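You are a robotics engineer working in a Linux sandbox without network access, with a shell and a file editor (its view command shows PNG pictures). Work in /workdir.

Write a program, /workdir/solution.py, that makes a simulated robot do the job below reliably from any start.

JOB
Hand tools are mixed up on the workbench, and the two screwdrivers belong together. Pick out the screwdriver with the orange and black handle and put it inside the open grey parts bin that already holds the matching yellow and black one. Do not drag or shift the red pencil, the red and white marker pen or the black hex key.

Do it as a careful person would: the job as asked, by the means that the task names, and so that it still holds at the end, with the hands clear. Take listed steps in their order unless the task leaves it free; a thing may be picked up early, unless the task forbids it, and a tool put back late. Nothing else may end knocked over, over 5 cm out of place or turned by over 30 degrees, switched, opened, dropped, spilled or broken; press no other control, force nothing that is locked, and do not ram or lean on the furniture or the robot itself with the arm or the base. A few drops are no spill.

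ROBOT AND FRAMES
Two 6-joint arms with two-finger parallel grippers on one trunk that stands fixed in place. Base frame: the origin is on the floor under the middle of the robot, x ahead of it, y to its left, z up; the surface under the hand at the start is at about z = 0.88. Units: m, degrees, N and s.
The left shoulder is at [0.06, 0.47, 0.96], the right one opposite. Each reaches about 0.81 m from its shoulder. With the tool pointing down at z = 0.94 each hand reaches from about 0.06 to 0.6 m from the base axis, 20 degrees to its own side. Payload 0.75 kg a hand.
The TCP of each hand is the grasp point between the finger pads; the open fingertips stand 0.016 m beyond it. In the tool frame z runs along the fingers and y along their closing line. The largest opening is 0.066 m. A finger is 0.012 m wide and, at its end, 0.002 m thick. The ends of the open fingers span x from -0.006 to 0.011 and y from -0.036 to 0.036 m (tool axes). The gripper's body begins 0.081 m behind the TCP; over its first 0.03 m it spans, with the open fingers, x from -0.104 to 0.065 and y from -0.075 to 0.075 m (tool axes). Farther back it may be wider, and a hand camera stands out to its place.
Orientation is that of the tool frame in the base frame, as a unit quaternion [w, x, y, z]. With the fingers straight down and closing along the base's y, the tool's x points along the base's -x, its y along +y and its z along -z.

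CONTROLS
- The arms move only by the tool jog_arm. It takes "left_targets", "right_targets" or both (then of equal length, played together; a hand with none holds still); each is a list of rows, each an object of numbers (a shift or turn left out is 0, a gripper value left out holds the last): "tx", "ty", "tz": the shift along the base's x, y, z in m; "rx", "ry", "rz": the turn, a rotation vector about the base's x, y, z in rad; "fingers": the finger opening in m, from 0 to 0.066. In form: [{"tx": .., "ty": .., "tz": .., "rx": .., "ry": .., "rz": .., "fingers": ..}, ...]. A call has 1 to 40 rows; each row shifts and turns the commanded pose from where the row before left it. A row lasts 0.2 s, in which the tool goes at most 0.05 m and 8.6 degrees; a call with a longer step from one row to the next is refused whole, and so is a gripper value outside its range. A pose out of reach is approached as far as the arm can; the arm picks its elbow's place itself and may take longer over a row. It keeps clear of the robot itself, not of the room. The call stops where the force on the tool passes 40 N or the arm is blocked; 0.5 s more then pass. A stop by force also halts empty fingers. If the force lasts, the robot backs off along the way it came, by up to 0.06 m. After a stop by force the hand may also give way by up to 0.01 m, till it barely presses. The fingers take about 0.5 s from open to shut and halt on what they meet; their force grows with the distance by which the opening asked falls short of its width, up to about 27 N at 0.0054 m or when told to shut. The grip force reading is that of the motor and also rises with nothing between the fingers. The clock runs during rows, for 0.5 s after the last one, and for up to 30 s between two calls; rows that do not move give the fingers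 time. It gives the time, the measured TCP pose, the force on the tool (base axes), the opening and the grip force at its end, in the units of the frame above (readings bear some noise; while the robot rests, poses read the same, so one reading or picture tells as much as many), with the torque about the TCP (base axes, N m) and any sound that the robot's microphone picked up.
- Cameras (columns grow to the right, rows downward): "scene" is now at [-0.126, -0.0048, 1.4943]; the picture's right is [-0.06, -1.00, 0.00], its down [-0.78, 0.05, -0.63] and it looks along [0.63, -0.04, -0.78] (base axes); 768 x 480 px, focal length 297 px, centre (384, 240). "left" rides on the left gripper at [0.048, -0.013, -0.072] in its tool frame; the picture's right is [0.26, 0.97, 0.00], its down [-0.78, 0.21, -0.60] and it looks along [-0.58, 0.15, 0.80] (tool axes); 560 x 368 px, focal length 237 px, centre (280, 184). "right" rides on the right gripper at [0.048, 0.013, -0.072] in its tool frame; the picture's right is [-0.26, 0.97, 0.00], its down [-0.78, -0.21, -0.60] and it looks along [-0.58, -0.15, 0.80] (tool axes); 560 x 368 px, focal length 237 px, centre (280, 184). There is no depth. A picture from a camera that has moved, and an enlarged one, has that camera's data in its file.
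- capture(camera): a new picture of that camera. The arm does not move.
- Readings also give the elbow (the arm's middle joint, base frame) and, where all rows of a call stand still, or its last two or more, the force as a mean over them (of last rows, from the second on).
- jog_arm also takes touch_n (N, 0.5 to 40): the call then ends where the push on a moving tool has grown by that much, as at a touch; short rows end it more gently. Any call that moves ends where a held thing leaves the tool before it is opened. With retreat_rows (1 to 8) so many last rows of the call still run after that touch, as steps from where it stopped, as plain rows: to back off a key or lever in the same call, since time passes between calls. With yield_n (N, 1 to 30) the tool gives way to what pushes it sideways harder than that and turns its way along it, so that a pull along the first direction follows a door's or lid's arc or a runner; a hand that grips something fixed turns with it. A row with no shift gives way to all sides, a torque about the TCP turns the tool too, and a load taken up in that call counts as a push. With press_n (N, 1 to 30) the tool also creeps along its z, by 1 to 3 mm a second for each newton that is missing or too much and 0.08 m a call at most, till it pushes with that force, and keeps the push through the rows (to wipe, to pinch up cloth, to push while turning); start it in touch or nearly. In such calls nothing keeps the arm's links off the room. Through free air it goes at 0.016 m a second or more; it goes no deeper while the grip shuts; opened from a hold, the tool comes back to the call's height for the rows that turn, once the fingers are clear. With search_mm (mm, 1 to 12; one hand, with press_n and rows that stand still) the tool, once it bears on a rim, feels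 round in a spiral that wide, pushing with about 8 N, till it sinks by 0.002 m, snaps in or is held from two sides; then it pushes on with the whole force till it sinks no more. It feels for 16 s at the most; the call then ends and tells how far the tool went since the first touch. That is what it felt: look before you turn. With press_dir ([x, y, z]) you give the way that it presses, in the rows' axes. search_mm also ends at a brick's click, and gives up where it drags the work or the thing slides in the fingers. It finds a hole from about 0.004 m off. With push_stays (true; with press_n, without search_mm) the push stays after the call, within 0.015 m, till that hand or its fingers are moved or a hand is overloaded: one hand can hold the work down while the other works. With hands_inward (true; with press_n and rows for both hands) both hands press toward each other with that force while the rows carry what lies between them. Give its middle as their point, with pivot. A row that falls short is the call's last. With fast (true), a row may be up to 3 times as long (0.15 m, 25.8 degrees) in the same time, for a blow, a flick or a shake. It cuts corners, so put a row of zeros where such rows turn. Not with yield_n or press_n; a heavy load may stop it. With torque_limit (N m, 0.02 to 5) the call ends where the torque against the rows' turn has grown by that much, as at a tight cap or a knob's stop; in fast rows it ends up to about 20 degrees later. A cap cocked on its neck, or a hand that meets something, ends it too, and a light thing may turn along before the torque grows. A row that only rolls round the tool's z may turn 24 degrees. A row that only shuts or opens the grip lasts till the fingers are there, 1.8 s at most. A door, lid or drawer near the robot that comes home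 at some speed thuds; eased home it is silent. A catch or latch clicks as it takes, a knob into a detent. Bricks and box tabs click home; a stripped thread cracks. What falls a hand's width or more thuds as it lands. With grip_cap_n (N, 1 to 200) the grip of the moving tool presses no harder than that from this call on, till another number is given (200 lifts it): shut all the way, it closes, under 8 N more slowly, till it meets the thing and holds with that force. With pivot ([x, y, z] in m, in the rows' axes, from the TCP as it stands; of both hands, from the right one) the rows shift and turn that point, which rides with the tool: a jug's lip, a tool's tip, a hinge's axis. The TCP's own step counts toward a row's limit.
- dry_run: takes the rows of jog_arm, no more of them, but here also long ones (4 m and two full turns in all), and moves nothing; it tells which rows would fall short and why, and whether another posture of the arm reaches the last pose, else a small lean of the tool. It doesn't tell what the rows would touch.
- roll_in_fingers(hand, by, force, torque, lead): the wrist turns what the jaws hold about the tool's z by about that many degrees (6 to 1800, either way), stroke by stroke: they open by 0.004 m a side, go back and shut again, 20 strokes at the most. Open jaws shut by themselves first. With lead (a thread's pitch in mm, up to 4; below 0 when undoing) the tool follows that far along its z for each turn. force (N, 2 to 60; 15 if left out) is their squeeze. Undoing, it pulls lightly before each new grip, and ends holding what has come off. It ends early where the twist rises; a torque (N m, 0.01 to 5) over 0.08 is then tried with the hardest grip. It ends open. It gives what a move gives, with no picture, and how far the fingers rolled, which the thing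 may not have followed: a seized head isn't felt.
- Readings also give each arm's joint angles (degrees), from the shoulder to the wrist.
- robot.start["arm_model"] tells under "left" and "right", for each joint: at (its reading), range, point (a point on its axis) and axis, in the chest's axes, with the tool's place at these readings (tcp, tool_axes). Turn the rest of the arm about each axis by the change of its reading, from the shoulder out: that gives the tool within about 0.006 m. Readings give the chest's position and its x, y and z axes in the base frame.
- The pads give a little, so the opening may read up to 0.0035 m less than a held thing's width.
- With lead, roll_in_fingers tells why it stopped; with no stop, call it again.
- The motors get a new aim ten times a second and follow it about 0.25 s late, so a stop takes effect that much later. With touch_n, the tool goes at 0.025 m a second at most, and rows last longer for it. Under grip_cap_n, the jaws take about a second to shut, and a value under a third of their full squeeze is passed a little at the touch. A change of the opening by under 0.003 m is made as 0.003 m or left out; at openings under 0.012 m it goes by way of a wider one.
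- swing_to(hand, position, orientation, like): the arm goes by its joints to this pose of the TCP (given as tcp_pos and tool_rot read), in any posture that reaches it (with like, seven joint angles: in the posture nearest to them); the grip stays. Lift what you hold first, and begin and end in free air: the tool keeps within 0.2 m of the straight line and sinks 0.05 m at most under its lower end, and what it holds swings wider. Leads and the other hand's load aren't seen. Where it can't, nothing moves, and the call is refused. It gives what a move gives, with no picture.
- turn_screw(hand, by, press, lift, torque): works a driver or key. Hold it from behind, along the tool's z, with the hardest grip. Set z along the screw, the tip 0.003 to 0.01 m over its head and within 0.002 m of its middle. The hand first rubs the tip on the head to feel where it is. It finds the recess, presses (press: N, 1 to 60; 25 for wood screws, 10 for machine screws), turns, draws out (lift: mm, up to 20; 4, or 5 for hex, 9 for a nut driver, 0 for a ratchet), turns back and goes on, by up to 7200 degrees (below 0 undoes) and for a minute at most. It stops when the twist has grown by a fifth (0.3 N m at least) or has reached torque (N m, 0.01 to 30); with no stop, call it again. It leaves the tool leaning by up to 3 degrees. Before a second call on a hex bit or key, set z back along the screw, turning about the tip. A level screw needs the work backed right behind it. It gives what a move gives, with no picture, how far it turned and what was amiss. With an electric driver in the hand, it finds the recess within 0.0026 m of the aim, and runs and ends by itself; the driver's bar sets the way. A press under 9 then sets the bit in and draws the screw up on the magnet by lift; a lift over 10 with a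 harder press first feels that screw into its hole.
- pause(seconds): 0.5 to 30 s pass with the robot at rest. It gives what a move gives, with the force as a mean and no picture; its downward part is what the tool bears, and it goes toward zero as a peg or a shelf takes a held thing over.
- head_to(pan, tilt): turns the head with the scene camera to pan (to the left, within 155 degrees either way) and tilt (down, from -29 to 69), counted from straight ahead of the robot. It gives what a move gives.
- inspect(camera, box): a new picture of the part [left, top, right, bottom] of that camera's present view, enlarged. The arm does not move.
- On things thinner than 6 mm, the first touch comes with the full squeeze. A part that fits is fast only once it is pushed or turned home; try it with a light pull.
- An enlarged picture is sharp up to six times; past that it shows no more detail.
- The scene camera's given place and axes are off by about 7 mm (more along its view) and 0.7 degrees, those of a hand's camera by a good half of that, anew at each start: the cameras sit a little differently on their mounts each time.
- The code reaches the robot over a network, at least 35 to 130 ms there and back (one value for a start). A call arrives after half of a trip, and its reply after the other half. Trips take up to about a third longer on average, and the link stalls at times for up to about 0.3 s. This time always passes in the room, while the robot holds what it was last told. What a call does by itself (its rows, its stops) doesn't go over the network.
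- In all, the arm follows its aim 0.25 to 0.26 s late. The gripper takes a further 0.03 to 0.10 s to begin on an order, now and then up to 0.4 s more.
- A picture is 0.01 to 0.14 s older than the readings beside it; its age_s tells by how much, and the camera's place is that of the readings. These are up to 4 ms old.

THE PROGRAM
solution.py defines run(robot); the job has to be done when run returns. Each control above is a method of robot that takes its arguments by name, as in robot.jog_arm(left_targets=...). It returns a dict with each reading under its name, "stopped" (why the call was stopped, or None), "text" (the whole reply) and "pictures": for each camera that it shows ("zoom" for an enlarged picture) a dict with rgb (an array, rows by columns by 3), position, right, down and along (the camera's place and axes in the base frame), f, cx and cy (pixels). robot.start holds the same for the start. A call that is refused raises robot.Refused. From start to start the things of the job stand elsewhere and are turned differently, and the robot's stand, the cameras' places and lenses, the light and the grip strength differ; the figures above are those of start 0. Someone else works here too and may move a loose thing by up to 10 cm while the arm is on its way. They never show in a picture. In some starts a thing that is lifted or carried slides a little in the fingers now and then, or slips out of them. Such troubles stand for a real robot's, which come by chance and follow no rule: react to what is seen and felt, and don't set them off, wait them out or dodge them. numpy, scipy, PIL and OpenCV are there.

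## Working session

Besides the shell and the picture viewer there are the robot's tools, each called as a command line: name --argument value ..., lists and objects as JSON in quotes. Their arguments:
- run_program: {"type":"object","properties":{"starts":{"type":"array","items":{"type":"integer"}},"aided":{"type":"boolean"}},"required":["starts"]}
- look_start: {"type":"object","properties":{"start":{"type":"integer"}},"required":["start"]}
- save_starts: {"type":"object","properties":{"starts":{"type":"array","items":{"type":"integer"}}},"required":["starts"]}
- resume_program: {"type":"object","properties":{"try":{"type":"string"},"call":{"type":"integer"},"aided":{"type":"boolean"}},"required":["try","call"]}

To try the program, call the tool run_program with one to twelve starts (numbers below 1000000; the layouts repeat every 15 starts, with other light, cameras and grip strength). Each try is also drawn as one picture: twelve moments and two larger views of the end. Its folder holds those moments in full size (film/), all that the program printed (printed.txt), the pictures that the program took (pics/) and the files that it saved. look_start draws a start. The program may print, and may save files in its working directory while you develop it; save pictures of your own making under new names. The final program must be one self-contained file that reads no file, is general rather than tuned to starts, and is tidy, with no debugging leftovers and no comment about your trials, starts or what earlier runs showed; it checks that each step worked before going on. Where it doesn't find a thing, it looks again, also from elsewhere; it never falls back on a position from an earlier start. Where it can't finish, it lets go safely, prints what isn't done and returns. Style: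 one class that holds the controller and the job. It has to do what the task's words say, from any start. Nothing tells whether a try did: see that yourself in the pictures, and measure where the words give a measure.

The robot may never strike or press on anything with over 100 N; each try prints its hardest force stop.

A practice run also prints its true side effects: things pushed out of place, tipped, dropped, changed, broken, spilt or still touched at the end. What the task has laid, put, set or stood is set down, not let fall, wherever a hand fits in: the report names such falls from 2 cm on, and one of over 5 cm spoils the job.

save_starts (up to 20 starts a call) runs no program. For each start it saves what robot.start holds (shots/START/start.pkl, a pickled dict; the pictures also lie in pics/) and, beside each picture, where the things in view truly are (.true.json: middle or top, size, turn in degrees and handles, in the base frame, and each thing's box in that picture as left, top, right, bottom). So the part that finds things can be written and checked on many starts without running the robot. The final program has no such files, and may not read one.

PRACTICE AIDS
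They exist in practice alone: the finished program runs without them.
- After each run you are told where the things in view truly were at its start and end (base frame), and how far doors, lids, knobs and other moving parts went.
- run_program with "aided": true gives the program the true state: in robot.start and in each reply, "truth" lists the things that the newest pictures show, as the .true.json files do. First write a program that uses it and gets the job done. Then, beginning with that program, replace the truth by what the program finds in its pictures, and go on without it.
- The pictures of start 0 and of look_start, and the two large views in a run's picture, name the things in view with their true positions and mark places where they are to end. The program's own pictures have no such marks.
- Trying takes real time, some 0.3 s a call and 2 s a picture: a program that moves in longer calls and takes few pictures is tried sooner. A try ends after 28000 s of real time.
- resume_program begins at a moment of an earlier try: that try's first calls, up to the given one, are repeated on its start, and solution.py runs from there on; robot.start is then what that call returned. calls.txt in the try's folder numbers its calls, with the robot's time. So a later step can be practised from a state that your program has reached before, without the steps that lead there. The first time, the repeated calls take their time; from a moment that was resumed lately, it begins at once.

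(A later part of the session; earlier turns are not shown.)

```bash
cd /workdir && sed -n 1,520p solution.py
```

```text
"""Put the orange and black screwdriver into the grey parts bin that holds the yellow one.

The screwdriver lies on the left, and only the right hand can stand upright in the bin and so
lay it down there. The left hand therefore picks it up and passes it to the right one. Every
approach is steered by fitting outline models of the fingers, the screwdriver and the bin to the
pictures, since the hands are not quite where their readings put them.

Poses are 4 x 4 matrices, lengths are in metres and angles in degrees unless said otherwise.
"""
from functools import partial
from itertools import product

import cv2
import numpy as np
from numpy.linalg import inv, norm
from scipy.spatial import KDTree
from scipy.spatial.transform import Rotation

HANDS = ('left', 'right')
SHOULDER = {'left': np.array((0.06, 0.47, 0.96)), 'right': np.array((0.06, -0.47, 0.96))}
PARK = {'left': (0.28, 0.50, 1.15), 'right': (0.30, -0.47, 1.16)}
BENCH = 0.88
WIDE_OPEN = 0.066
EMPTY = 0.015               # fingers closer than this hold nothing
ARM_LINK = 0.303            # the length of the upper arm and of the forearm
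REACH = 0.56                # shoulder to wrist, with the elbow still well bent
MOST_LEAN = 30
ATTEMPTS = 10

# The outline of one finger as its camera sees it, in the tool frame, from the finger's inner face.
FINGER = np.array([(0.0208, 0.0331, -0.05), (0.0085, 0, 0.016), (-0.0016, -0.0002, 0.016), (-0.0241, 0.0058, -0.05)])

# The screwdriver's frame: x runs along it toward the tip, from the middle of the handle.
BUTT, CAP_END, NECK_START, SHAFT_START, TIP = -0.06, -0.0422, 0.0172, 0.043, 0.144
PROFILE = np.array([
    (-0.06, 0.0), (-0.0597, 0.005), (-0.0578, 0.0125), (-0.054, 0.0152), (-0.048, 0.0163), (-0.01, 0.0157),
    (0.005, 0.0147), (0.015, 0.0125), (0.023, 0.0125), (0.03, 0.0131), (0.038, 0.0127), (0.0412, 0.0112),
    (0.0425, 0.007)])
AXIS_HEIGHT = 0.0153
WAIST_GRIP, REAR_GRIP, REAR_PITCH = 0.02, -0.021, 15
CAP, GRIP, NECK, CAP_RING, NECK_RING, SHAFT, POINT = range(7)

# The bin's frame: on the bench under its middle, y from the low front wall to the back wall.
BIN_HALF = np.array((0.075, 0.118))
BIN_RIM, BIN_LIP, BIN_FLOOR = 0.125, 0.0655, 0.004
BIN_POST = np.array([(0.0626, -0.1178, BIN_RIM), (0.0635, -0.1155, BIN_LIP)])       # edges beside the open front
BIN_LABEL = np.array([(0.0532, -0.1168, 0.058), (0.0532, -0.1168, 0.033),
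                      (-0.0532, -0.1168, 0.033), (-0.0532, -0.1168, 0.058)])


# ---------------------------------------------------------------- poses

def frame(position=(0, 0, 0), rotation=None):
    pose = np.eye(4)
    pose[:3, 3] = position
    if rotation is not None:
        pose[:3, :3] = rotation.as_matrix()
    return pose


def turn(axis, degrees):
    return frame(rotation=Rotation.from_euler(axis, degrees, degrees=True))


def nudged(pose, step):
    """The pose after a shift and a rotation vector (radians) in its own axes."""
    return pose @ frame(step[:3], Rotation.from_rotvec(step[3:]))


def drawn_back(tool, distance):
    return tool @ frame((0, 0, -distance))


def carry(pose, points):
    return np.asarray(points, float) @ pose[:3, :3].T + pose[:3, 3]


def unit(vectors):
    return vectors / np.maximum(norm(vectors, axis=-1, keepdims=True), 1e-12)


def line(a, b, count):
    share = (np.arange(count)[:, None] + 0.5) / count
    return np.asarray(a) * (1 - share) + np.asarray(b) * share


def wrap(radians):
    return (radians + np.pi) % (2 * np.pi) - np.pi


def turn_between(a, b):
    """The rotation vector, in radians about the base's axes, that turns a into b."""
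    return Rotation.from_matrix(b[:3, :3] @ a[:3, :3].T).as_rotvec()


def apart(a, b):
    return norm(a[:3, 3] - b[:3, 3])


def levelled(pose, height):
    """The pose with the same place and heading, standing level at the given height."""
    return frame((*pose[:2, 3], height)) @ turn('z', np.degrees(np.arctan2(pose[1, 0], pose[0, 0])))


def spread_of(millimetres, degrees):
    return np.r_[np.broadcast_to(millimetres, 3) / 1000, np.radians(np.broadcast_to(degrees, 3))]


def grasp_at(along, pitch, sink):
    """The tool in the screwdriver's frame: camera toward the butt, fingers leaning toward the tip by
    pitch, and the grasp point beyond the screwdriver's axis by sink."""
    return frame((along, 0, 0)) @ turn('y', 180 - pitch) @ frame((0, 0, sink))


def over_bin(forward, height, pitch):
    """The tool in the bin's frame: camera toward the front, fingers leaning toward the back by pitch."""
    return frame((-0.007, -forward, height)) @ turn('z', 90) @ turn('y', 180 - pitch)


# ---------------------------------------------------------------- reach and clearance

def wrist_of(hand, tool):
    return carry(tool, (0, 0, -0.2)) - SHOULDER[hand]


def wrist_angles(hand, tool):
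    """How far the wrist is bent and rolled in this pose (radians)."""
    wrist = wrist_of(hand, tool)
    upward = unit(np.cross(wrist, np.cross((0, 0, 1), wrist)))
    forearm = unit(wrist / 2 - upward * np.sqrt(max(ARM_LINK ** 2 - norm(wrist / 2) ** 2, 0))) @ tool[:3, :3]
    return np.arccos(np.clip(forearm[2], -1, 1)), np.arctan2(forearm[1], -forearm[0])


def posture(hand, tool):
    """Place, lean, the arm's bearing and the hand's twist against it, wound as the wrist is (radians)."""
    lean = unit(np.cross((0, 0, -1), tool[:3, 2])) * np.arccos(np.clip(-tool[2, 2], -1, 1))
    ahead = Rotation.from_rotvec(-lean).apply(-tool[:3, 0])
    wrist, roll = wrist_of(hand, tool), -wrist_angles(hand, tool)[1]
    bearing = np.arctan2(wrist[1], wrist[0])
    return np.r_[tool[:3, 3], lean, bearing, roll + wrap(np.arctan2(ahead[1], ahead[0]) - bearing - roll)]


def comfortable(hand, tool, reach=REACH, roll=164):
    """Whether the arm takes this pose well inside its joints' ranges."""
    bent, rolled = np.degrees(wrist_angles(hand, tool))
    return 0.22 < norm(wrist_of(hand, tool)) < reach and 24 < bent < 118 and abs(rolled) < roll


def within_reach(hand, tool):
    """The pose, with the wrist leaning toward the shoulder as far as the arm's length asks."""
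    axis = unit(np.cross(wrist_of(hand, tool), (0, 0, 1))) @ tool[:3, :3]
    for _ in range(40):
        if norm(wrist_of(hand, tool)) < REACH:
            break
        tool = nudged(tool, np.r_[0, 0, 0, axis * np.radians(1)])
    return tool


def route(hand, poses, pace=0.03):
    """Short steps through the poses that never wind the wrist past its stop."""
    steps = []
    for start, goal in zip(poses, poses[1:]):
        if steps and np.allclose(start, goal):
            continue
        a, b = posture(hand, start), posture(hand, goal)
        turning = norm(np.r_[(b - a)[3:6], (b - a)[6:].sum()])
        for p in np.linspace(a, b, int(max(apart(start, goal) / pace, turning / 0.12)) + 2)[1:]:
            steps.append(frame(p[:3], Rotation.from_rotvec(p[3:6]) * Rotation.from_euler('yz', (np.pi, p[6] + p[7]))))
    return steps


def swing(hand, start, goal, held):
    """Poses that turn the tool on the spot from the start's to the goal's attitude. The held thing swings
    about the vertical and rolls about its own axis, so that its ends don't dip."""
    a, b = (Rotation.from_matrix((tool @ held)[:3, :3]).as_euler('ZYX') for tool in (start, goal))
    twist = (posture(hand, goal) - posture(hand, start))[6:].sum()
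    change = np.r_[twist + wrap(b[0] - a[0] - twist), wrap(b - a)[1:]]
    attitudes = Rotation.from_euler('ZYX', np.linspace(a, a + change, int(norm(change) / 0.44) + 2)[1:])
    return [frame(start[:3, 3], attitude * Rotation.from_matrix(held[:3, :3].T)) for attitude in attitudes]


def block(*ranges):
    return np.array(list(product(*(np.linspace(a, b, int(np.ceil((b - a) / 0.014)) + 1) for a, b in ranges))))


RAIL = np.vstack([block((-0.02, 0.02), (-0.075, 0.075), (-0.1, -0.075)),
                  block((-0.035, 0.035), (-0.075, 0.075), (-0.104, -0.1))])
HAND_BODY = np.vstack([RAIL,
                       block((0.045, 0.067), (-0.025, 0.025), (-0.096, -0.072)),
                       block((-0.115, -0.06), (-0.023, 0.023), (-0.14, -0.1)),
                       block((-0.04, 0.04), (-0.04, 0.04), (-0.23, -0.11))])
DRIVER_BODY = np.vstack([block((BUTT, SHAFT_START), (-0.016, 0.016), (-0.016, 0.016)),
                         block((SHAFT_START, TIP), (0, 0), (0, 0))])


def hand_points(opening):
    tip = block((-0.002, 0.0085), (0, 0.002), (0.016, 0.016))
    root = np.array(list(product((-0.028, 0.028), (0.004, 0.028), (-0.05,))))
    finger = np.vstack([np.linspace(tip, root, 6).reshape(-1, 3), root - (0, 0, 0.015)]) + (0, opening / 2, 0)
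    return np.vstack([HAND_BODY, finger, finger * (1, -1, 1)])


def clearance(bin_pose, poses, points):
    """The least distance from the bin of these points, carried through the poses."""
    local = np.vstack([carry(inv(bin_pose) @ pose, points) for pose in poses])
    beyond = np.column_stack([np.abs(local[:, :2]) - BIN_HALF, local[:, 2] - BIN_RIM])
    return (norm(np.maximum(beyond, 0), axis=1) + np.minimum(beyond.max(1), 0)).min()


# ---------------------------------------------------------------- outline models
# A model gives, for an eye in its own frame, points on its visible edges, the direction out of
# the thing there, the expected step in (redness, brightness) from outside to inside, and a label.

def handle_mesh():
    counts = (2, 4, 3, 3, 18, 7, 5, 4, 3, 4, 2, 2)
    rings = np.concatenate([line(a, b, count) for a, b, count in zip(PROFILE, PROFILE[1:], counts)])
    along, angle = np.meshgrid(rings[:, 0], np.radians(np.arange(0, 361, 9)), indexing='ij')
    squareness = np.interp(along, (CAP_END, 0.03), (0.035, 0.023))
    radius = rings[:, 1:] * (1 + squareness * (1 - np.cos(4 * angle)))
    points = np.dstack([along, radius * np.cos(angle), radius * np.sin(angle)])
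    return points, unit(np.cross(np.gradient(points, axis=1), np.gradient(points, axis=0)))


def bin_faces():
    def ring(x, y, z):
        half = np.array([(x - 0.007, -y, z), (x, 0.0048 - y, z), (x, y - 0.004, z), (x - 0.004, y, z)])
        return np.vstack([half, half[::-1] * (-1, 1, 1)])

    foot, top = ring(0.0708, 0.1149, 0.0015), ring(0.0741, 0.1178, BIN_RIM)
    lip = foot + (top - foot) * BIN_LIP / BIN_RIM
    walls = [np.array([foot[k], foot[k + 1], top[k + 1], top[k]]) for k in range(7)]
    return walls + [np.array([foot[7], foot[0], lip[0], lip[7]]), foot]


HANDLE, HANDLE_NORMALS = handle_mesh()
BIN_FACES = bin_faces()


def crossings(level, *fields):
    """The fields' values where the level changes its sign from one row to the next."""
    i, j = np.nonzero((level[:-1] < 0) != (level[1:] < 0))
    share = (level[i, j] / (level[i, j] - level[i + 1, j]))[:, None]
    return [field[i, j] * (1 - share) + field[i + 1, j] * share for field in fields]


def straight_edges(eye, ends, inner, spacing):
    """Points on these edges that the eye sees spacing radians apart, and the directions away from inner."""
    parts = []
    for a, b in ends:
        count = int(norm(unit(a - eye) - unit(b - eye)) / spacing + 0.3)
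        mix = line((1 / norm(a - eye), 0), (0, 1 / norm(b - eye)), count)
        points = mix @ (a, b) / mix.sum(1)[:, None]
        normals = unit(np.cross(b - a, points - eye))
        parts.append((points, normals * np.sign(np.sum(normals * (points - inner), 1))[:, None]))
    return np.concatenate(parts, 1)


def around(eye, corners, spacing):
    return straight_edges(eye, zip(corners, np.roll(corners, -1, 0)), corners.mean(0), spacing)


def unlabelled(*parts):
    """A model from pairs of edges and their colour step."""
    points, normals = np.concatenate([edges for edges, _ in parts], 1)
    steps = np.concatenate([np.tile(step, (edges.shape[1], 1)) for edges, step in parts])
    return points, normals, steps, np.zeros(len(points), int)


def driver_edges(eye, hidden=()):
    facing = np.sum(HANDLE_NORMALS * unit(eye - HANDLE), -1)
    points, normals = np.concatenate([crossings(facing, HANDLE, HANDLE_NORMALS),
                                      crossings(facing.T, HANDLE.swapaxes(0, 1), HANDLE_NORMALS.swapaxes(0, 1))], 1)
    keep = np.abs(points[:, :1] - (CAP_END, NECK_START)).min(1) > 0.0015
    parts = [(points[keep], normals[keep], np.searchsorted((CAP_END, NECK_START), points[keep, 0]))]
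    for label, along, way in (CAP_RING, CAP_END, 1), (NECK_RING, NECK_START, -1):
        points, normals = crossings(HANDLE[..., 0] - along, HANDLE, HANDLE_NORMALS)
        keep = np.sum(normals * unit(eye - points), -1) > 0.25
        across = unit(np.cross(np.cross(normals, (1, 0, 0)), points - eye))
        parts.append((points[keep], (across * np.sign(across[:, :1]) * way)[keep], [label] * keep.sum()))
    axis = line((SHAFT_START + 0.005, 0, 0), (TIP - 0.008, 0, 0), 16)
    side = unit(np.cross((1, 0, 0), axis - eye))
    parts += [(axis + way * 0.0021 * side, way * side, [SHAFT] * len(axis)) for way in (1, -1)]
    ahead = unit(np.cross(side[-1], eye - (TIP, 0, 0)))
    parts.append(([(TIP, 0, 0)] * 4, [ahead * np.sign(ahead[0])] * 4, [POINT] * 4))
    points, normals, labels = (np.concatenate(column) for column in zip(*parts))
    rays = points[:, None] + unit(eye - points)[:, None] * np.arange(0.004, 0.1, 0.004)[:, None]
    girth = np.interp(rays[..., 0], *PROFILE.T, left=0, right=0)
    keep = np.all(norm(rays[..., 1:], axis=-1) > girth - 0.0008, 1) & ~np.isin(labels, hidden)
    labels = labels[keep].astype(int)
    steps = np.array([(6, 0), (-3, -1), (6, 0), (3, 0), (3, 0), (-5, 0), (-3, -1)])
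    return points[keep], normals[keep], steps[labels], labels


def bin_edges(eye):
    spacing = 0.005 / norm(eye)
    points, normals = edges = np.concatenate([around(eye, face, spacing) for face in BIN_FACES[:-1]], 1)
    keep = np.ones(len(points), bool)
    for face, margin in product(BIN_FACES, (0.0003, 0.004)):
        rays = face - eye
        sides = np.cross(rays, np.roll(rays, -1, 0))
        keep &= np.any((points + margin * normals - eye) @ sides.T * np.sign(sides[0] @ rays[2]) <= 0, 1)
    if eye[1] > -BIN_HALF[1] - 0.007:
        return unlabelled((edges[:, keep], (-6, 0)))
    # The front takes on the colour of the wood, so the opening and the label stand in for its upright edges.
    keep &= (np.abs(points[:, 2] - BIN_RIM / 2) > 0.48 * BIN_RIM) | (points[:, 1] > 0)
    posts = straight_edges(eye, (BIN_POST, BIN_POST * (-1, 1, 1)), (0, -BIN_HALF[1], BIN_RIM), spacing)
    return unlabelled((edges[:, keep], (-6, 0)), (posts, (-6, 0)), (around(eye, BIN_LABEL, spacing), (0, 2)))


def finger_edges(eye, opening):
    parts = []
    for side in 1, -1:
        outer, tip_a, tip_b, inner = corners = (FINGER + (0, opening / 2, 0)) * (1, side, 1)
        ends = (tip_a, (tip_a + outer) / 2), (tip_a, tip_b), (tip_b, 0.85 * inner + 0.15 * tip_b)
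        parts.append((straight_edges(eye, ends, corners.mean(0), 0.014), (0, -1.5)))
    return unlabelled(*parts)


# ---------------------------------------------------------------- pictures

def make_view(picture):
    """A picture as logarithmic colour ratios, which differences make blind to light and colour cast."""
    axes = np.column_stack([picture[key] for key in ('right', 'down', 'along')])
    light = np.log(picture['rgb'].astype(np.float32) + 12)
    return {'pose': frame(picture['position'], Rotation.from_matrix(axes)),
            'f': picture['f'],
            'centre': np.array((picture['cx'], picture['cy'])) - 0.5,
            'rgb': np.ascontiguousarray(picture['rgb'], np.uint8),
            'tone': np.dstack([light[..., 0] - light[..., 1], light.mean(2)]),
            'yellowness': light[..., 1] - light[..., 2],
            'clear': np.ones(light.shape[:2], np.float32)}


def pixels(view, local):
    return view['centre'] + view['f'] * local[..., :2] / np.maximum(local[..., 2:], 1e-3)


def project(view, points):
    return pixels(view, carry(inv(view['pose']), points))


def sample(image, at):
    at = np.clip(at, -9, 9999).astype(np.float32)
    return cv2.remap(image, at[..., 0], at[..., 1], cv2.INTER_LINEAR)


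def blank_out(view, points):
    """Mark the part of the picture that a convex thing covers as not clear."""
    outline = cv2.convexHull(np.round(project(view, points)).astype(np.int32))
    cv2.fillConvexPoly(view['clear'], outline, 0)
    cv2.polylines(view['clear'], [outline], True, 0, 4)


def search(view, model, pose, spread, seed):
    """A rough fit: ever narrower clouds of poses are scored by the colour steps across their outline."""
    placed = inv(view['pose']) @ pose
    points, normals, steps, _ = model(inv(placed)[:3, 3])
    width = np.clip(0.007 * view['f'] / norm(placed[:3, 3]), 3, 14)
    random = np.random.default_rng(seed)
    mean, cover = np.zeros(6), np.diag(spread ** 2)
    for width in width, width / 2:
        tone = cv2.GaussianBlur(view['tone'], (0, 0), width / 2)
        for _ in range(3):
            cloud = random.multivariate_normal(mean, cover, 800)
            axes = (placed[:3, :3] @ Rotation.from_rotvec(cloud[:, 3:]).as_matrix()).transpose(0, 2, 1)
            at = pixels(view, points @ axes + carry(placed, cloud[:, :3])[:, None])
            out = width * unit((normals @ axes)[..., :2])
            match = np.sum((sample(tone, at - out) - sample(tone, at + out)) * steps, -1)
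            clear = sample(view['clear'], at - out) * sample(view['clear'], at + out) > 0.99
            score = np.where(clear, np.clip(match, -0.3, 1), 0.25).sum(1) - 2 * np.sum((cloud / spread) ** 2, 1)
            best = cloud[np.argsort(-score)[:40]]
            mean, cover = best.mean(0), 1.5 * np.cov(best.T) + 1e-3 * np.diag(spread ** 2)
    return mean


def snap(view, model, pose, reach):
    """For each edge point: how many pixels away the picture's edge lies, how surely, and how the point
    moves with the pose."""
    placed = inv(view['pose']) @ pose
    points, normals, steps, labels = model(inv(placed)[:3, 3])
    at = pixels(view, carry(placed, points))
    out = unit((normals @ placed[:3, :3].T)[:, :2])
    offsets = np.arange(-reach - 3, reach + 4)
    track = at[:, None] + out[:, None] * offsets[:, None]
    tone = sum(sample(view['tone'], track + k * out[:, None, ::-1] * (1, -1)) for k in (-1, 0, 1)) / 3
    level = np.sum(tone * steps[:, None], -1)
    clear = sample(view['clear'], track) > 0.99
    rise = (level[:, :-4] + level[:, 1:-3] - level[:, 3:-1] - level[:, 4:]) / 2 * (clear[:, :-4] & clear[:, 4:])
    peak = (rise[:, 1:-1] >= rise[:, :-2]) & (rise[:, 1:-1] > rise[:, 2:])
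    merit = np.minimum(rise[:, 1:-1], 1) * peak * np.exp(-0.5 * (offsets[3:-3] / reach) ** 2)
    best = merit.argmax(1)
    before, top, after = (rise[np.arange(len(at)), best + k] for k in range(3))
    miss = offsets[best + 3] + np.clip(0.5 * (before - after) / np.minimum(before - 2 * top + after, -1e-6), -1, 1)
    seen = clear[:, reach + 1] & clear[:, reach + 5]
    strength = np.clip((top - 0.15) / 0.4, 0, 1) * (merit.max(1) > 0) * seen
    slopes = np.column_stack([np.sum((pixels(view, carry(nudged(placed, 1e-5 * axis), points)) - at) * out, 1) / 1e-5
                              for axis in np.eye(6)])
    return miss, strength, slopes, seen, labels


def align(view, model, pose, spread, seed):
    """Fit a model that is expected at the pose, give or take the spread. Returns the fitted pose and the
    labels of the edge points in view and of those that lie on an edge."""
    step, prior = search(view, model, pose, spread, seed), np.diag(spread ** -2)
    for reach in 8, 6, 4, 3, 3, 3:
        miss, strength, slopes, seen, labels = snap(view, model, nudged(pose, step), reach)
        change = np.zeros(6)
        for _ in range(4):
            weighted = slopes.T * strength / (1 + ((miss - slopes @ change) / (0.35 * reach)) ** 2) / 4
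            change = np.linalg.solve(weighted @ slopes + prior, weighted @ miss - prior @ step)
        step = step + change
    matched = (strength > 0.3) & (np.abs(miss - slopes @ change) < 2.5)
    return nudged(pose, step), labels[seen], labels[matched]


def best_fit(view, model, pose, spread, least):
    """The best of a few fits and its quality: the share of the points in view, of which least are
    expected, that lie on an edge."""
    best = pose, 0
    for seed in range(3):
        fitted, seen, matched = align(view, model, pose, spread, seed)
        best = max(best, (fitted, len(matched) / max(len(seen), least)), key=lambda fit: fit[1])
        if best[1] > 0.85:
            break
    return best


def fit_bin(view, pose, spread, least=80):
    pose, quality = best_fit(view, bin_edges, pose, spread, least)
    return pose if quality > 0.6 else None


def fit_driver(view, pose, spread, pitches=(0, 6, -6), enough=0.68, hidden=()):
    """The orange screwdriver's pose, or None if the picture doesn't bear it out, and how well it fits.
    One picture tells the pitch poorly, so the fit is begun at several."""
    model, best = partial(driver_edges, hidden=hidden), (None, 0)
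    for seed, pitch in enumerate(pitches):
        fitted, seen, matched = align(view, model, pose @ turn('y', pitch), spread, seed)
        quality = len(matched) / max(len(seen), 120)
        rings, orange = np.isin(matched, (CAP_RING, NECK_RING)).sum(), np.isin(matched, (CAP, NECK)).sum()
        least = 0.5 if rings >= 7 and orange >= 12 else 0.62
        if rings + orange >= 19 and quality > max(least, best[1] + 0.02):
            best = fitted, quality
        if best[1] > enough:
            break
    return best


def is_orange(view, driver):
    """Whether the handle's ends, compared with its black grip, are orange rather than yellow. Their most
    colourful parts are judged, since highlights wash out the rest."""
    facing = np.sum(HANDLE_NORMALS * unit(carry(inv(driver), view['pose'][:3, 3]) - HANDLE), -1)
    at = project(view, carry(driver, HANDLE))
    shown = (facing > 0.3) & (sample(view['clear'], at) > 0.99)
    black = (CAP_END < HANDLE[..., 0]) & (HANDLE[..., 0] < NECK_START)
    if not (np.any(shown & black) and np.any(shown & ~black)):
        return False
    colour = sample(np.dstack([view['tone'][..., 0], view['yellowness']]), at)
    ends = colour[shown & ~black] - np.median(colour[shown & black], 0)
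    redness, yellowness = np.median(ends[ends.sum(1) >= np.percentile(ends.sum(1), 60)], 0)
    return redness > max(0.15, 0.4 * yellowness)


def from_above(view, height, cell):
    """A grid over the bench at this height: its points, their pixels and whether they are in view."""
    x, y = np.meshgrid(np.arange(0.15, 0.8, cell), np.arange(-0.55, 0.75, cell), indexing='ij')
    points = np.dstack([x, y, np.full_like(x, height)])
    at = project(view, points)
    return points, at, sample(view['clear'], at) > 0.99


def against_wood(view, height, cell):
    """The same grid, with how the redness, brightness and yellowness differ from the wood around."""
    points, at, clear = from_above(view, height, cell)
    colour = sample(np.dstack([view['tone'], view['yellowness']]), at) * np.float32((1, 0.25, 1))
    wood = cv2.medianBlur(np.clip(100 * colour + 80, 0, 255).astype(np.uint8), 41) / np.float32(100) - 0.8
    return points, colour - wood, clear


def peaks(score, radius, count):
    for _ in range(count):
        i, j = np.unravel_index(score.argmax(), score.shape)
        yield i, j
        score = score.copy()
        score[max(i - radius, 0):i + radius, max(j - radius, 0):j + radius] = -np.inf


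def bin_guesses(view):
    """Places where a grey patch of the bin's size is surrounded by wood."""
    points, at, clear = from_above(view, BENCH + BIN_RIM / 2, 0.005)
    tone = sample(view['tone'], at)
    wood = np.percentile(tone[clear], 60, axis=0)
    grey = (clear & (tone[..., 0] < wood[0] - 0.12) & (tone[..., 1] > wood[1] - 0.6)).astype(np.float32)
    score = cv2.blur(grey, (49, 49)) - 0.7 * cv2.blur((tone[..., 0] < wood[0] - 0.12).astype(np.float32), (67, 67))
    return [frame((*points[i, j, :2], BENCH)) for i, j in peaks(score, 16, 3)]


def driver_guesses(view):
    """The poses in which the bench, seen from above, looks most like the screwdriver lying on wood."""
    cell, half = 0.004, 36
    points, colour, clear = against_wood(view, BENCH + 1.2 * AXIS_HEIGHT, cell)
    colour = cv2.GaussianBlur(np.clip(colour, -0.25, 0.2), (0, 0), 1)
    colour = cv2.copyMakeBorder(colour, half, half, half, half, cv2.BORDER_REPLICATE)
    tints = np.float32([(0.15, 0, 0.15), (-0.18, -0.2, -0.25), (0.15, 0, 0.15), (-0.1, -0.05, -0.2)])
    offsets = np.dstack(np.mgrid[-half:half + 1, -half:half + 1, :1]) * cell
    headings, scores = np.arange(0, 360, 10), []
    for heading in headings:
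        along, across, _ = np.moveaxis(carry(turn('z', -heading), offsets), 2, 0)
        inside = np.abs(across) < 1.3 * np.interp(along, *PROFILE.T, left=0, right=0.004)
        template = tints[np.searchsorted((CAP_END, NECK_START, SHAFT_START), along)] * inside[..., None]
        window = (BUTT - 0.01 < along) & (along < TIP) & (np.abs(across) < 0.034)
        scores.append(cv2.matchTemplate(colour, cv2.GaussianBlur(template, (0, 0), 1), cv2.TM_CCOEFF_NORMED,
                                        mask=window.astype(np.uint8)))
    scores = np.where(clear & (np.abs(scores) < 1), scores, 0)
    best, score = scores.argmax(0), scores.max(0)
    return [frame((*points[i, j, :2], BENCH + AXIS_HEIGHT)) @ turn('z', headings[best[i, j]])
            for i, j in peaks(score, 10, 3) if score[i, j] > 0.5]


def other_things(view, bin_pose, driver):
```

```bash
cd /workdir && sed -n 521,1067p solution.py
```

```text
    """The spots, other than the bin's and the screwdriver's, that are not bare bench."""
    blank_out(view, carry(bin_pose, np.vstack(BIN_FACES) * 1.1))
    blank_out(view, carry(driver, DRIVER_BODY * (1.1, 1.4, 1)))
    points, colour, clear = against_wood(view, BENCH + 0.005, 0.004)
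    brightness = sample(view['tone'], project(view, points))[..., 1]
    off_bench = brightness < np.percentile(brightness[clear], 60) - 0.45
    covered = clear & ((colour[..., 0] > 0.15) | (colour[..., 2] < -0.2) | off_bench)
    _, labels, stats, _ = cv2.connectedComponentsWithStats(covered.astype(np.uint8))
    return KDTree(points[covered & (stats[labels, cv2.CC_STAT_AREA] > 25), :2])


def free_beside(view, driver, along):
    """How far from the screwdriver's axis the bench is bare wood on both sides of this spot."""
    x, y = np.meshgrid(along + np.arange(-0.02, 0.0145, 0.001), np.arange(-0.06, 0.0605, 0.001))
    at = project(view, carry(driver, np.dstack([x, y, np.full_like(x, 0.004 - AXIS_HEIGHT)])))
    beside = (np.abs(y) > 0.021) & (sample(view['clear'], at) > 0.99)
    if not beside.any():
        return 0.06
    yellowness = sample(cv2.GaussianBlur(view['yellowness'], (0, 0), 1), at)
    other = beside & (yellowness < np.percentile(yellowness[beside], 70) - 0.2)
    other = cv2.morphologyEx(other.astype(np.uint8), cv2.MORPH_OPEN, np.ones((3, 3))) > 0
    return np.abs(y[other]).min(initial=0.06)


# ---------------------------------------------------------------- the job

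class ScrewdriverJob:
    """Moves, looks and the steps of the job. A step that fails raises RuntimeError."""

    def __init__(self, robot):
        self.robot = robot
        self.setbacks = RuntimeError, ValueError, cv2.error, robot.Refused
        self.tool, self.opening = {}, {}
        self.note(robot.start)
        self.command = dict(self.tool)
        given = {hand: make_view(robot.start['pictures'][hand])['pose'] for hand in HANDS}
        self.given_mount = {hand: inv(self.tool[hand]) @ given[hand] for hand in HANDS}
        self.mount = dict(self.given_mount)
        self.head_error = np.eye(4)
        self.bin = None
        self.clutter = KDTree(np.empty((0, 2)))
        self.held = {}          # the hand that holds the screwdriver: the screwdriver's pose in its tool frame
        self.way_back = {}      # hand: the poses by which it leaves its work
        self.taken_from = None  # the screwdriver's pose when it was last taken off the bench
        self.tried = []         # where the screwdriver lay and the way of grasping it that was planned there
        self.offers = []        # the poses in which it was offered to the right hand

    # ---- moving

    def note(self, reply):
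        for hand in HANDS:
            w, x, y, z = reply[f'{hand}_tool_rot']
            self.tool[hand] = frame(reply[f'{hand}_tcp_pos'], Rotation.from_quat((x, y, z, w)))
            self.opening[hand] = reply[f'{hand}_finger_gap']
        return reply

    def move(self, hand, *goals, opening=None, pace=0.03):
        """Lead the commanded pose through the goals. It may end a little short, at the end of the arm's reach."""
        poses = [self.command[hand]] + route(hand, (self.command[hand],) + goals, pace)
        rows = [dict(zip(('tx', 'ty', 'tz', 'rx', 'ry', 'rz'), np.r_[(b - a)[:3, 3], turn_between(a, b)].tolist()))
                for a, b in zip(poses, poses[1:])]
        if opening is not None:
            rows[0]['fingers'] = float(opening)
        for first in range(0, len(rows), 40):
            reply = self.note(self.robot.jog_arm(**{f'{hand}_targets': rows[first:first + 40]}))
            stopped, short = reply['stopped'], f'{hand} hand out of reach' in reply['text']
            self.command[hand] = self.tool[hand] if stopped or short else poses[min(first + 40, len(rows))]
            if any(self.opening[holder] < EMPTY for holder in self.held):
                raise RuntimeError(f'the screwdriver slipped out of the {self.held.popitem()[0]} hand')
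            if stopped:
                raise RuntimeError(f'the {hand} arm was stopped: {stopped}')
            if short:
                if apart(self.tool[hand], goals[-1]) > 0.035 or norm(turn_between(self.tool[hand], goals[-1])) > 0.2:
                    raise RuntimeError(f'the {hand} arm does not reach')
                break

    def set_fingers(self, hand, opening):
        self.move(hand, self.command[hand], opening=opening)

    def steer(self, hand, goal, tries=3, tolerance=0.002, sink=0.012):
        """Bring the measured pose to a near goal. The command leads it by what friction and sag take,
        but only so far, and downward by sink at most, lest it press on something."""
        for _ in range(tries):
            tool, command = self.tool[hand], self.command[hand]
            if apart(tool, goal) < tolerance and norm(turn_between(tool, goal)) < 0.03:
                break
            lead = np.clip((command - tool)[:3, 3], (-0.018, -0.018, -sink), (0.018, 0.018, 0.03))
            twist = np.clip(turn_between(tool, command), -0.07, 0.07)
            self.move(hand, frame(goal[:3, 3] + lead, Rotation.from_rotvec(twist) * Rotation.from_matrix(goal[:3, :3])),
                      pace=0.015)

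    def park(self, hand):
        home = frame(PARK[hand]) @ turn('y', 180)
        if apart(self.command[hand], home) > 0.03:
            way = self.way_back.pop(hand, [])
            last = way[-1] if way else self.command[hand]
            high = within_reach(hand, frame((0, 0, max(BENCH + 0.21 - last[2, 3], 0))) @ last)
            self.move(hand, *way, high, home)

    # ---- looking

    def look(self, camera):
        view = make_view(self.robot.capture(camera=camera)['pictures'][camera])
        if camera == 'scene':
            view['pose'] = self.head_error @ view['pose']
            return view
        self.tool[camera] = view['pose'] @ inv(self.given_mount[camera])
        view['pose'] = self.tool[camera] @ self.mount[camera]
        finger = np.vstack([FINGER, (0.024, 0.006, -0.05), (0.022, 0.06, -0.045), (-0.028, 0.06, -0.05),
                            (-0.026, 0.006, -0.075)]) + (0, self.opening[camera] / 2, 0)
        for side in 1, -1:
            blank_out(view, carry(self.tool[camera], finger * (1, side, 1)))
        return view

    def zoom(self, scene, point, width):
        """An enlarged picture of the head's view, this many metres wide about the point."""
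        size = np.array(scene['clear'].shape[::-1])
        half = size * min(width * scene['f'] / norm(point - scene['pose'][:3, 3]) / size[0], 1) / 2
        middle = np.clip(project(scene, point), half, size - half)
        box = np.r_[middle - half, middle + half].round().astype(int).tolist()
        view = make_view(self.robot.inspect(camera='scene', box=box)['pictures']['zoom'])
        view['pose'] = self.head_error @ view['pose']
        return view

    def calibrate(self, hand):
        """Find where the hand's camera truly sits from the outline of the open fingers."""
        view = make_view(self.robot.capture(camera=hand)['pictures'][hand])
        tool, quality = best_fit(view, partial(finger_edges, opening=self.opening[hand]),
                                 view['pose'] @ inv(self.given_mount[hand]), spread_of(5, 0.25), least=100)
        if quality > 0.7:
            self.mount[hand] = inv(tool) @ view['pose']

    def find_bin(self, scene):
        """Locate the bin. As it stands level on the bench, it also shows the head camera's error."""
        for guess in bin_guesses(scene):
            rough = fit_bin(scene, guess, spread_of((22, 22, 5), (0.5, 0.5, 6)), least=170)
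            if rough is not None:
                close = self.zoom(scene, carry(rough, (0, 0, BIN_RIM / 2)), 0.48)
                fine = fit_bin(close, rough, spread_of(8, 1), least=170)
                if fine is not None:
                    self.bin = levelled(fine, BENCH)
                    self.head_error = self.bin @ inv(fine) @ self.head_error
                    scene['pose'] = self.bin @ inv(fine) @ scene['pose']
                    return True
        return False

    def check_bin(self):
        """Make sure that the bin still stands where it stood; if not, find it anew."""
        scene = self.look('scene')
        seen = fit_bin(scene, self.bin, spread_of(4, 0.5), least=170)
        if seen is None or apart(seen, self.bin) > 0.01:
            self.find_bin(scene)

    def find_driver(self, view, enlarge):
        """The screwdriver lying on the bench in this view, or None."""
        spread = spread_of((11, 11, 3), (2, 2, 9)) if enlarge else spread_of(12, (3, 4, 7))
        pitches = (0, 0) if enlarge else (0, 6, -6)
        for guess in driver_guesses(view):
            close = self.zoom(view, guess[:3, 3], 0.5) if enlarge else view
            for way in 0, 30, -30, 180:
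                about_grip = frame((-0.012, 0, 0)) @ turn('z', way) @ frame((0.012, 0, 0))
                driver, quality = fit_driver(close, guess @ about_grip, spread, pitches)
                if quality > 0.6 and is_orange(close, driver):
                    return levelled(driver, BENCH + AXIS_HEIGHT)
        return None

    def survey(self):
        """Find the bin and the screwdriver with the head, in other directions if need be."""
        found_bin = False
        for pan, tilt in (5, 50), (30, 48), (-25, 48), (5, 62), (5, 35):
            self.note(self.robot.head_to(pan=pan, tilt=tilt))
            scene = self.look('scene')
            found_bin = self.find_bin(scene) or found_bin
            driver = self.find_driver(scene, enlarge=True) if found_bin else None
            if driver is not None:
                self.clutter = other_things(scene, self.bin, driver)
                return driver
        if not found_bin:
            raise RuntimeError('the bin is not to be seen')
        return None

    def search_from_above(self):
        """Look for the screwdriver with the hands' cameras, where the bin hides the bench from the head."""
        for hand, place in ('left', (0.42, 0.2, 1.12)), ('right', (0.42, -0.22, 1.12)):
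            self.move(hand, within_reach(hand, frame(place) @ turn('y', 180)))
            driver = self.find_driver(self.look(hand), enlarge=False)
            self.park(hand)
            if driver is not None:
                return driver
        raise RuntimeError('the orange screwdriver is not to be seen')

    def track_driver(self, hand, driver, spread, other_poses=()):
        """The screwdriver as the hand's camera sees it, from here or else from one of the other poses."""
        for pose in None, *other_poses:
            if pose is not None:
                self.move(hand, pose)
            view = self.look(hand)
            if 'left' in self.held:
                seen = fit_driver(view, driver, spread, hidden=(NECK, NECK_RING))[0]
            else:
                seen = fit_driver(view, driver, spread, enough=0.96)[0]
            if seen is not None:
                return seen, view
        raise RuntimeError(f'the {hand} camera does not show the screwdriver where it was')

    def check_hold(self, hand):
        """Measure how the screwdriver sits between the fingers, where it may have slid or swivelled. Returns
        the picture."""
        view = self.look(hand)
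        for swivel in 0, 18, -18, 36, -36:
            expected = self.tool[hand] @ turn('y', swivel) @ self.held[hand]
            seen, quality = fit_driver(view, expected, spread_of((5, 1.5, 4), (1, 7, 2)), (0,))
            if quality > (0.68 if swivel else 0):
                self.held[hand] = inv(self.tool[hand]) @ seen
                break
        blank_out(view, carry(self.tool[hand] @ self.held[hand], HANDLE.reshape(-1, 3)))
        return view

    # ---- picking up

    def plan_grasp(self, driver):
        """The hand, roll about the screwdriver and grasp that are in easy reach and clear of the bin.
        A way that has failed more than once at this place gives way to another."""
        tried = [way for place, way in self.tried if apart(place, driver) < 0.015]
        costs = {('right', pitch): 0.1 * abs(pitch - REAR_PITCH) for pitch in (REAR_PITCH, 4, 20)}
        costs.update({('left', pitch): 3 + 0.1 * abs(pitch + 10) + 0.1 * max(pitch, 0) for pitch in range(-40, 31, 10)})
        points, options = hand_points(0.052), []
        for way, roll in product(costs, (0, -8, 8, -16, 16, -24, 24)):
            hand, pitch = way
            along = REAR_GRIP if hand == 'right' else WAIST_GRIP + 0.0004 * max(pitch + 10, 0)
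            grasp = grasp_at(along, pitch, -0.0055 - 0.0003 * abs(roll))
            tool = driver @ turn('x', roll) @ grasp
            if comfortable(hand, tool) and comfortable(hand, drawn_back(tool, 0.05), REACH + 0.015):
                room = clearance(self.bin, [drawn_back(tool, back) for back in (0, 0.05, 0.1)], points)
                stretch = max(norm(wrist_of(hand, tool)) - 0.52, 0)
                cost = costs[way] + 0.012 * roll ** 2 + 500 * max(0.022 - room, 0) + 60 * stretch
                if room > 0.003:
                    options.append((cost + 4 * max(tried.count(way) - 1, 0), way, roll, grasp))
        if not options:
            raise RuntimeError('the screwdriver lies where no hand can take it')
        _, way, roll, grasp = min(options, key=lambda option: option[0])
        self.tried.append((driver, way))
        return way[0], roll, grasp

    def close_in(self, hand, driver, grasp, distances, drift):
        """Bring the hand along its fingers to the grasp, looking and correcting at each distance. From one
        look to the next the screwdriver may seem to shift by the drift."""
        way_back = self.way_back[hand]
        for distance in distances:
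            for _ in range(4):
                before = self.tool[hand]
                self.steer(hand, within_reach(hand, drawn_back(driver @ grasp, distance)), tries=2, sink=0.011)
                self.way_back[hand] = [within_reach(hand, drawn_back(self.command[hand], 0.08 - distance))] + way_back
                seen = self.track_driver(hand, driver, spread_of(3 + 60 * apart(before, self.tool[hand]), 2))[0]
                if apart(seen, driver) > drift:
                    raise RuntimeError('the screwdriver moved')
                driver = seen
                off = (inv(self.tool[hand]) @ driver @ grasp)[:3, 3] - (0, 0, distance)
                if np.all(np.abs(off) < np.array((0.004, 0.0025, 0.0035)) + 0.1 * distance):
                    break
            else:
                if np.any(np.abs(off[:2]) > 0.007 + 0.1 * distance) or abs(off[2]) > 0.008 + 0.2 * distance:
                    raise RuntimeError(f'the {hand} hand does not get to the screwdriver')

    def grip(self, hand, grasp):
        opening = min(self.opening[hand], WIDE_OPEN)
        self.set_fingers(hand, 0)
        if not 0.019 < self.opening[hand] < 0.039:
            self.set_fingers(hand, opening)
            raise RuntimeError(f'the {hand} hand did not get hold of the handle')
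< truncated lines 271-277 >
...iver @ rolled, 0.1))
        self.move(hand, within_reach(hand, frame((0, 0, 0.09)) @ hover), hover, opening=WIDE_OPEN)
        self.way_back[hand] = [hover]
        seen, view = self.track_driver(hand, driver, spread_of(12, (2, 4, 4)))
        if apart(seen, driver) > 0.035:
            raise RuntimeError('the screwdriver moved')
        free = free_beside(view, seen, grasp[0, 3])
        least = 0.037 if hand == 'left' else 0.042
        self.set_fingers(hand, np.clip(2 * (free - 0.01), least, 0.054 - 0.0004 * abs(roll)))
        if free < least / 2 + 0.008:
            grasp, rolled = drawn_back(grasp, 0.004), drawn_back(rolled, 0.004)
        self.close_in(hand, seen, rolled, (0.05, 0.022, 0), drift=0.018)
        # Take off the arm's push, so that the shutting fingers don't scrape over the bench.
        lag = (self.tool[hand] - self.command[hand])[:3, 3]
        self.move(hand, frame((*lag[:2], max(lag[2] + 0.004, 0))) @ self.command[hand])
        self.grip(hand, grasp)
        self.taken_from = self.tool[hand] @ self.held[hand]
        self.move(hand, frame((0, 0, 0.065)) @ self.tool[hand], pace=0.015)
        self.way_back[hand] = []
        self.check_hold(hand)
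        planned, measured = (norm(tool[1:3, 3]) for tool in (grasp, inv(self.held[hand])))
        if hand == 'left' and measured > max(planned + 0.002, 0.0115) and len(self.tried) < ATTEMPTS / 2:
            raise RuntimeError('the handle hangs at the fingertips')
        return hand

    # ---- passing it on

    def lean_in_bin(self):
        """How far the right hand has to lean toward its shoulder to reach down into the bin."""
        for pitch in range(MOST_LEAN):
            if comfortable('right', self.bin @ over_bin(0.063, BIN_RIM - 0.075, pitch), REACH + 0.004):
                return pitch
        return MOST_LEAN

    def plan_handover(self):
        """Where the screwdriver is offered: the left hand's pose, the screwdriver's pose as the right hand faces
        it, and that hand's grasp. An offer that has failed gives way to one that is turned otherwise."""
        held = self.held['left']
        grasp = grasp_at(REAR_GRIP, REAR_PITCH + min(self.lean_in_bin(), 9), -0.009)
        giving = turn('x', -90 - 0.7 * max(np.degrees(np.arcsin(held[2, 0])), 0)) @ inv(held)
        points, options = hand_points(0.056), []
        for height, aside, heading, roll in product((0.1, 0.12, 0.15), np.arange(0.15, 0.25, 0.015), (-20, -10, 0, 10),
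                                                    (42, 50, 58)):
            offer = frame(self.bin[:3, 3] + (-0.1, aside, height)) @ turn('z', heading) @ turn('x', roll)
            if comfortable('right', offer @ grasp, REACH - 0.01) and comfortable('left', offer @ giving):
                room = min(clearance(self.bin, [offer], DRIVER_BODY),
                           clearance(self.bin, [drawn_back(offer @ grasp, back) for back in (0, 0.06)], points))
                failed = sum(norm(turn_between(offer, earlier)) < 0.1 for earlier in self.offers)
                options.append((0.3 * height - min(room, 0.035) - 0.1 * room + 0.004 * failed, offer))
        if not options:
            raise RuntimeError('there is no place that both hands reach')
        offer = min(options, key=lambda option: option[0])[1]
        return offer @ giving, offer, grasp

    def hazard(self, way):
        """The left hand's steps on this way, which count the more the nearer the handle is to other things."""
        handle = carry(self.held['left'], line((BUTT - 0.015, 0, 0), (SHAFT_START - 0.01, 0, 0), 6))
        gaps = self.clutter.query([carry(step, handle)[:, :2] for step in route('left', way, 0.04)])[0].min(1)
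        return np.sum(0.25 + np.clip((0.06 - gaps) / 0.04, 0, 1))

    def ways_up(self, low, high):
        """The left hand's ways from a pose near the bench to a higher one, the gentlest first: the screwdriver
        is turned while low and over bare bench, shifted there before the turn or during it, and rolled last."""
        held, ways = self.held['left'], []
        rolls = [Rotation.from_matrix((tool @ held)[:3, :3]).as_euler('ZYX', degrees=True)[2] for tool in (low, high)]
        for rolled, rise in (0, 0), (0.5, 0), (1, 0), (1, 0.11):
            turned = high @ held @ turn('x', (1 - rolled) * (rolls[0] - rolls[1])) @ inv(held)
            turning = [low] + swing('left', low, turned, held)
            for x, y, before in product(np.arange(-2, 3) * 0.035, np.arange(-1, 4) * 0.04, (0, 1)):
                shares = np.linspace(before, 1, len(turning))
                shifted = [frame((share * x, share * y, rise)) @ pose for share, pose in zip(shares, turning)]
                way = [low, frame((0, 0, rise)) @ low, *shifted, high]
                ways.append((self.hazard(way) + 10 * (abs(x) + abs(y)) + 6 * rolled + 200 * rise, way))
        return [way for _, way in sorted(ways, key=lambda option: option[0])]

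    def carry_left(self, goal):
        """Carry the screwdriver to the goal by the gentlest way that is in easy reach and clear of the bin."""
        start, options = self.command['left'], []
        points = np.vstack([hand_points(0.03), carry(self.held['left'], DRIVER_BODY)])
        enough = min(clearance(self.bin, [start, goal], points) - 0.002, 0.03)
        ways = self.ways_up(start, goal) if start[2, 3] < goal[2, 3] else [w[::-1] for w in self.ways_up(goal, start)]
        for way in ways:
            steps = route('left', way)
            strain = sum(not comfortable('left', step, REACH + 0.02, roll=172) for step in steps)
            options.append((max(enough - clearance(self.bin, steps, points), 0) + 0.002 * strain, way))
            if options[-1][0] == 0:
                break
        self.move('left', *min(options, key=lambda option: option[0])[1][1:], pace=0.04)

    def present(self):
        """Offer the screwdriver to the right hand. Returns its pose as that hand faces it, and the grasp."""
        for _ in range(3):
            held = self.held['left']
            giving, offer, grasp = self.plan_handover()
            self.carry_left(giving)
            self.steer('left', giving, tries=2, tolerance=0.004)
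            self.check_hold('left')
            if norm(turn_between(held, self.held['left'])) < 0.15:
                self.offers.append(offer)
                return self.tool['left'] @ self.held['left'] @ inv(giving @ held) @ offer, grasp
        raise RuntimeError('the screwdriver keeps turning in the fingers')

    def hand_over(self):
        self.check_bin()
        driver, grasp = self.present()
        far = driver @ grasp @ frame((0.025, 0, -0.12))
        gate = frame((-0.03, -0.16, 0.08)) @ far
        self.move('right', gate, far, opening=0.056)
        self.way_back['right'] = [frame((0, 0, 0.02)) @ far, gate]
        others = [far @ frame(shift) for shift in ((0.03, 0, 0), (0.01, 0, -0.04), (-0.025, 0, 0))]
        driver = self.track_driver('right', driver, spread_of(14, (2, 5, 5)), others)[0]
        self.close_in('right', driver, grasp, (0.06, 0.028, 0), drift=0.035)
        self.grip('right', grasp)
        self.way_back['right'] = []
        self.way_back['left'] = [frame((0, 0, 0.015)) @ drawn_back(self.tool['left'], 0.05),
                                 frame((0, 0, 0.02)) @ drawn_back(self.tool['left'], 0.11)]
        self.set_fingers('left', 0.058)
        self.park('left')
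        self.check_hold('right')

    # ---- laying it in the bin

    def level_pitch(self):
        """The pitch of the right hand's fingers at which the screwdriver in them is level."""
        return np.degrees(np.arcsin(self.held['right'][2, 0]))

    def pose_in_bin(self, bin_pose, forward, height, pitch):
        """The right tool's pose that holds the screwdriver lengthwise over the bin's middle line, moved
        toward the front by forward, with the grasp point at this height and the fingers pitched so."""
        skew = np.degrees(np.arcsin(self.held['right'][1, 0]))
        tool = over_bin(0, height, pitch) @ turn('z', np.clip(skew, -8, 8))
        ends = carry(tool @ self.held['right'], [(BUTT, 0, 0), (TIP, 0, 0)])
        return bin_pose @ frame((0, -forward - ends[:, 1].mean(), 0)) @ tool

    def hover(self, bin_pose, forward):
        """A pose over the bin's rim that is upright enough for the camera to see past the handle."""
        droop = max(self.level_pitch() - 17, 0)
        height = BIN_RIM + 0.055 + (TIP - REAR_GRIP) * np.sin(np.radians(droop))
        return within_reach('right', self.pose_in_bin(bin_pose, forward, height, self.level_pitch() - droop))

    def carry_over_bin(self):
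        """Bring the screwdriver over the bin. Returns the bin's pose as the right hand's camera sees it."""
        above = frame((0, 0, 0.015)) @ self.hover(self.bin, 0.065)
        lifted = frame((0, 0, above[2, 3] + 0.005 - self.command['right'][2, 3])) @ self.command['right']
        self.move('right', within_reach('right', lifted), above)
        for forward in 0.065, 0.11, 0.16:
            self.steer('right', self.hover(self.bin, forward), tries=1, tolerance=0.004)
            seen = fit_bin(self.check_hold('right'), self.bin, spread_of(12, 3))
            if seen is not None:
                return seen
        raise RuntimeError('the right camera does not show the bin where it was')

    def lay_in_bin(self):
        def refined(spread):
            seen = fit_bin(self.check_hold('right'), bin_pose, spread)
            return bin_pose if seen is None else seen

        bin_pose = self.carry_over_bin()
        self.steer('right', self.hover(bin_pose, 0.04), tries=1, tolerance=0.004)
        bin_pose = refined(spread_of(4, 1.5))
        way_back = self.way_back['right'] = [self.hover(bin_pose, 0.04)]

        # The tip goes down first, since the gripper's rail meets the rim before the handle is on the floor.
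        pitch = max(self.lean_in_bin(), self.level_pitch() - 16)
        entry = self.pose_in_bin(bin_pose, 0.025, BIN_RIM - 0.015, (pitch + self.level_pitch()) / 2)
        way_back.insert(0, within_reach('right', entry))
        self.steer('right', way_back[0], tries=2)
        bin_pose = refined(spread_of(3, 1))
        pitch = max(self.lean_in_bin(), self.level_pitch() - 16)
        lowest = BIN_RIM + 0.002 - carry(turn('y', 180 - pitch), RAIL)[:, 2].min()
        self.steer('right', within_reach('right', self.pose_in_bin(bin_pose, 0.002, BIN_LIP + 0.032, pitch + 2)))
        way_back.insert(0, frame((0, 0, 0.01)) @ self.tool['right'])
        self.steer('right', self.pose_in_bin(bin_pose, 0, lowest + 0.012, pitch), tries=2)
        self.steer('right', self.pose_in_bin(bin_pose, 0, lowest, pitch), tries=2, sink=0.003)

        self.check_hold('right')
        ends = carry(inv(bin_pose) @ self.tool['right'] @ self.held['right'], [(BUTT, 0, 0), (TIP, 0, 0)])
        if np.any((np.abs(ends[:, 1]) > BIN_HALF[1] - 0.009) & (ends[:, 2] > (BIN_LIP + 0.006, 0.03))):
            raise RuntimeError('the screwdriver caught on the bin')
        self.let_go('right')
        self.move('right', *self.way_back.pop('right'))

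    def let_go(self, hand):
        """Open by degrees, so that the handle slides down the fingers."""
        del self.held[hand]
        width = self.opening[hand]
        for more in 0.004, 0.008, 0.014:
            self.set_fingers(hand, min(width + more, WIDE_OPEN))

    def lies_in_bin(self):
        """Look down into the bin with the right hand's camera."""
        for forward in 0.13, 0.08:
            lookout = within_reach('right', self.bin @ over_bin(forward, BIN_RIM + 0.075, 8))
            self.move('right', lookout, opening=WIDE_OPEN)
            view = self.look('right')
            bin_pose = fit_bin(view, self.bin, spread_of(12, 3))
            if bin_pose is None:
                continue
            for heading, x in product((90, -90), (0, -0.035, 0.025)):
                middle = bin_pose @ frame((x, 0, BIN_FLOOR + AXIS_HEIGHT)) @ turn('z', heading)
                driver = fit_driver(view, middle @ frame((-(BUTT + TIP) / 2, 0, 0)), spread_of((8, 12, 5), (5, 6, 8)),
                                    pitches=(0, -6), hidden=(SHAFT,))[0]
                if driver is not None and is_orange(view, driver):
                    ends = carry(inv(bin_pose) @ driver, [(BUTT, 0, 0), (TIP, 0, 0)])
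                    return bool(np.all(np.abs(ends[:, :2]) < BIN_HALF + 0.01) and ends[:, 2].max() < BIN_RIM - 0.02)
        return False

    # ---- the whole job

    def set_down(self, hand):
        """Lay the screwdriver on the bench: the left hand where it took it, the right one before the bin."""
        self.check_hold(hand)
        way = self.way_back.pop(hand, [])
        if hand == 'left':
            tool = within_reach(hand, self.taken_from @ inv(self.held[hand]))
            self.carry_left(frame((0, 0, 0.055)) @ tool)
        else:
            tool = self.pose_in_bin(self.bin, 0.32, AXIS_HEIGHT + 0.006, min(self.level_pitch(), 30))
            ends = way[-1] if way else self.command[hand], tool
            high = [within_reach(hand, frame((0, 0, BENCH + 0.2 - pose[2, 3])) @ pose) for pose in ends]
            self.move(hand, *way, *high, frame((0, 0, 0.05)) @ tool)
        self.steer(hand, tool, sink=0.004)
        self.way_back[hand] = [drawn_back(tool, 0.08)]
        self.let_go(hand)

    def clear_hands(self):
        """Put down whatever is held and take the arms out of the head's view."""
        for hand in ('left', 'right') if 'right' in self.held else ('right', 'left'):
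            for _ in range(3):
                try:
                    if hand in self.held:
                        self.set_down(hand)
                    if self.opening[hand] < 0.036:
                        self.set_fingers(hand, 0.044)
                    self.park(hand)
                    break
                except self.setbacks as trouble:
                    print(f'While clearing the {hand} hand: {trouble}.')

    def attempt(self):
        driver = self.survey()
        if driver is None:
            if self.lies_in_bin():
                return
            self.park('right')
            driver = self.search_from_above()
        if self.pick_up(driver) == 'left':
            self.hand_over()
        self.lay_in_bin()
        if not self.lies_in_bin():
            raise RuntimeError('the screwdriver is not seen lying in the bin')

    def run(self):
        for hand in HANDS:
            self.calibrate(hand)
        for _ in range(ATTEMPTS):
            self.clear_hands()
            try:
                self.attempt()
            except self.setbacks as trouble:
                print(f'Setback: {trouble}.')
            else:
                self.clear_hands()
                print('Done: the orange screwdriver lies in the bin.')
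                return
        self.clear_hands()
        print('Not done: the orange screwdriver is not known to lie in the bin.')


def run(robot):
    ScrewdriverJob(robot).run()
```

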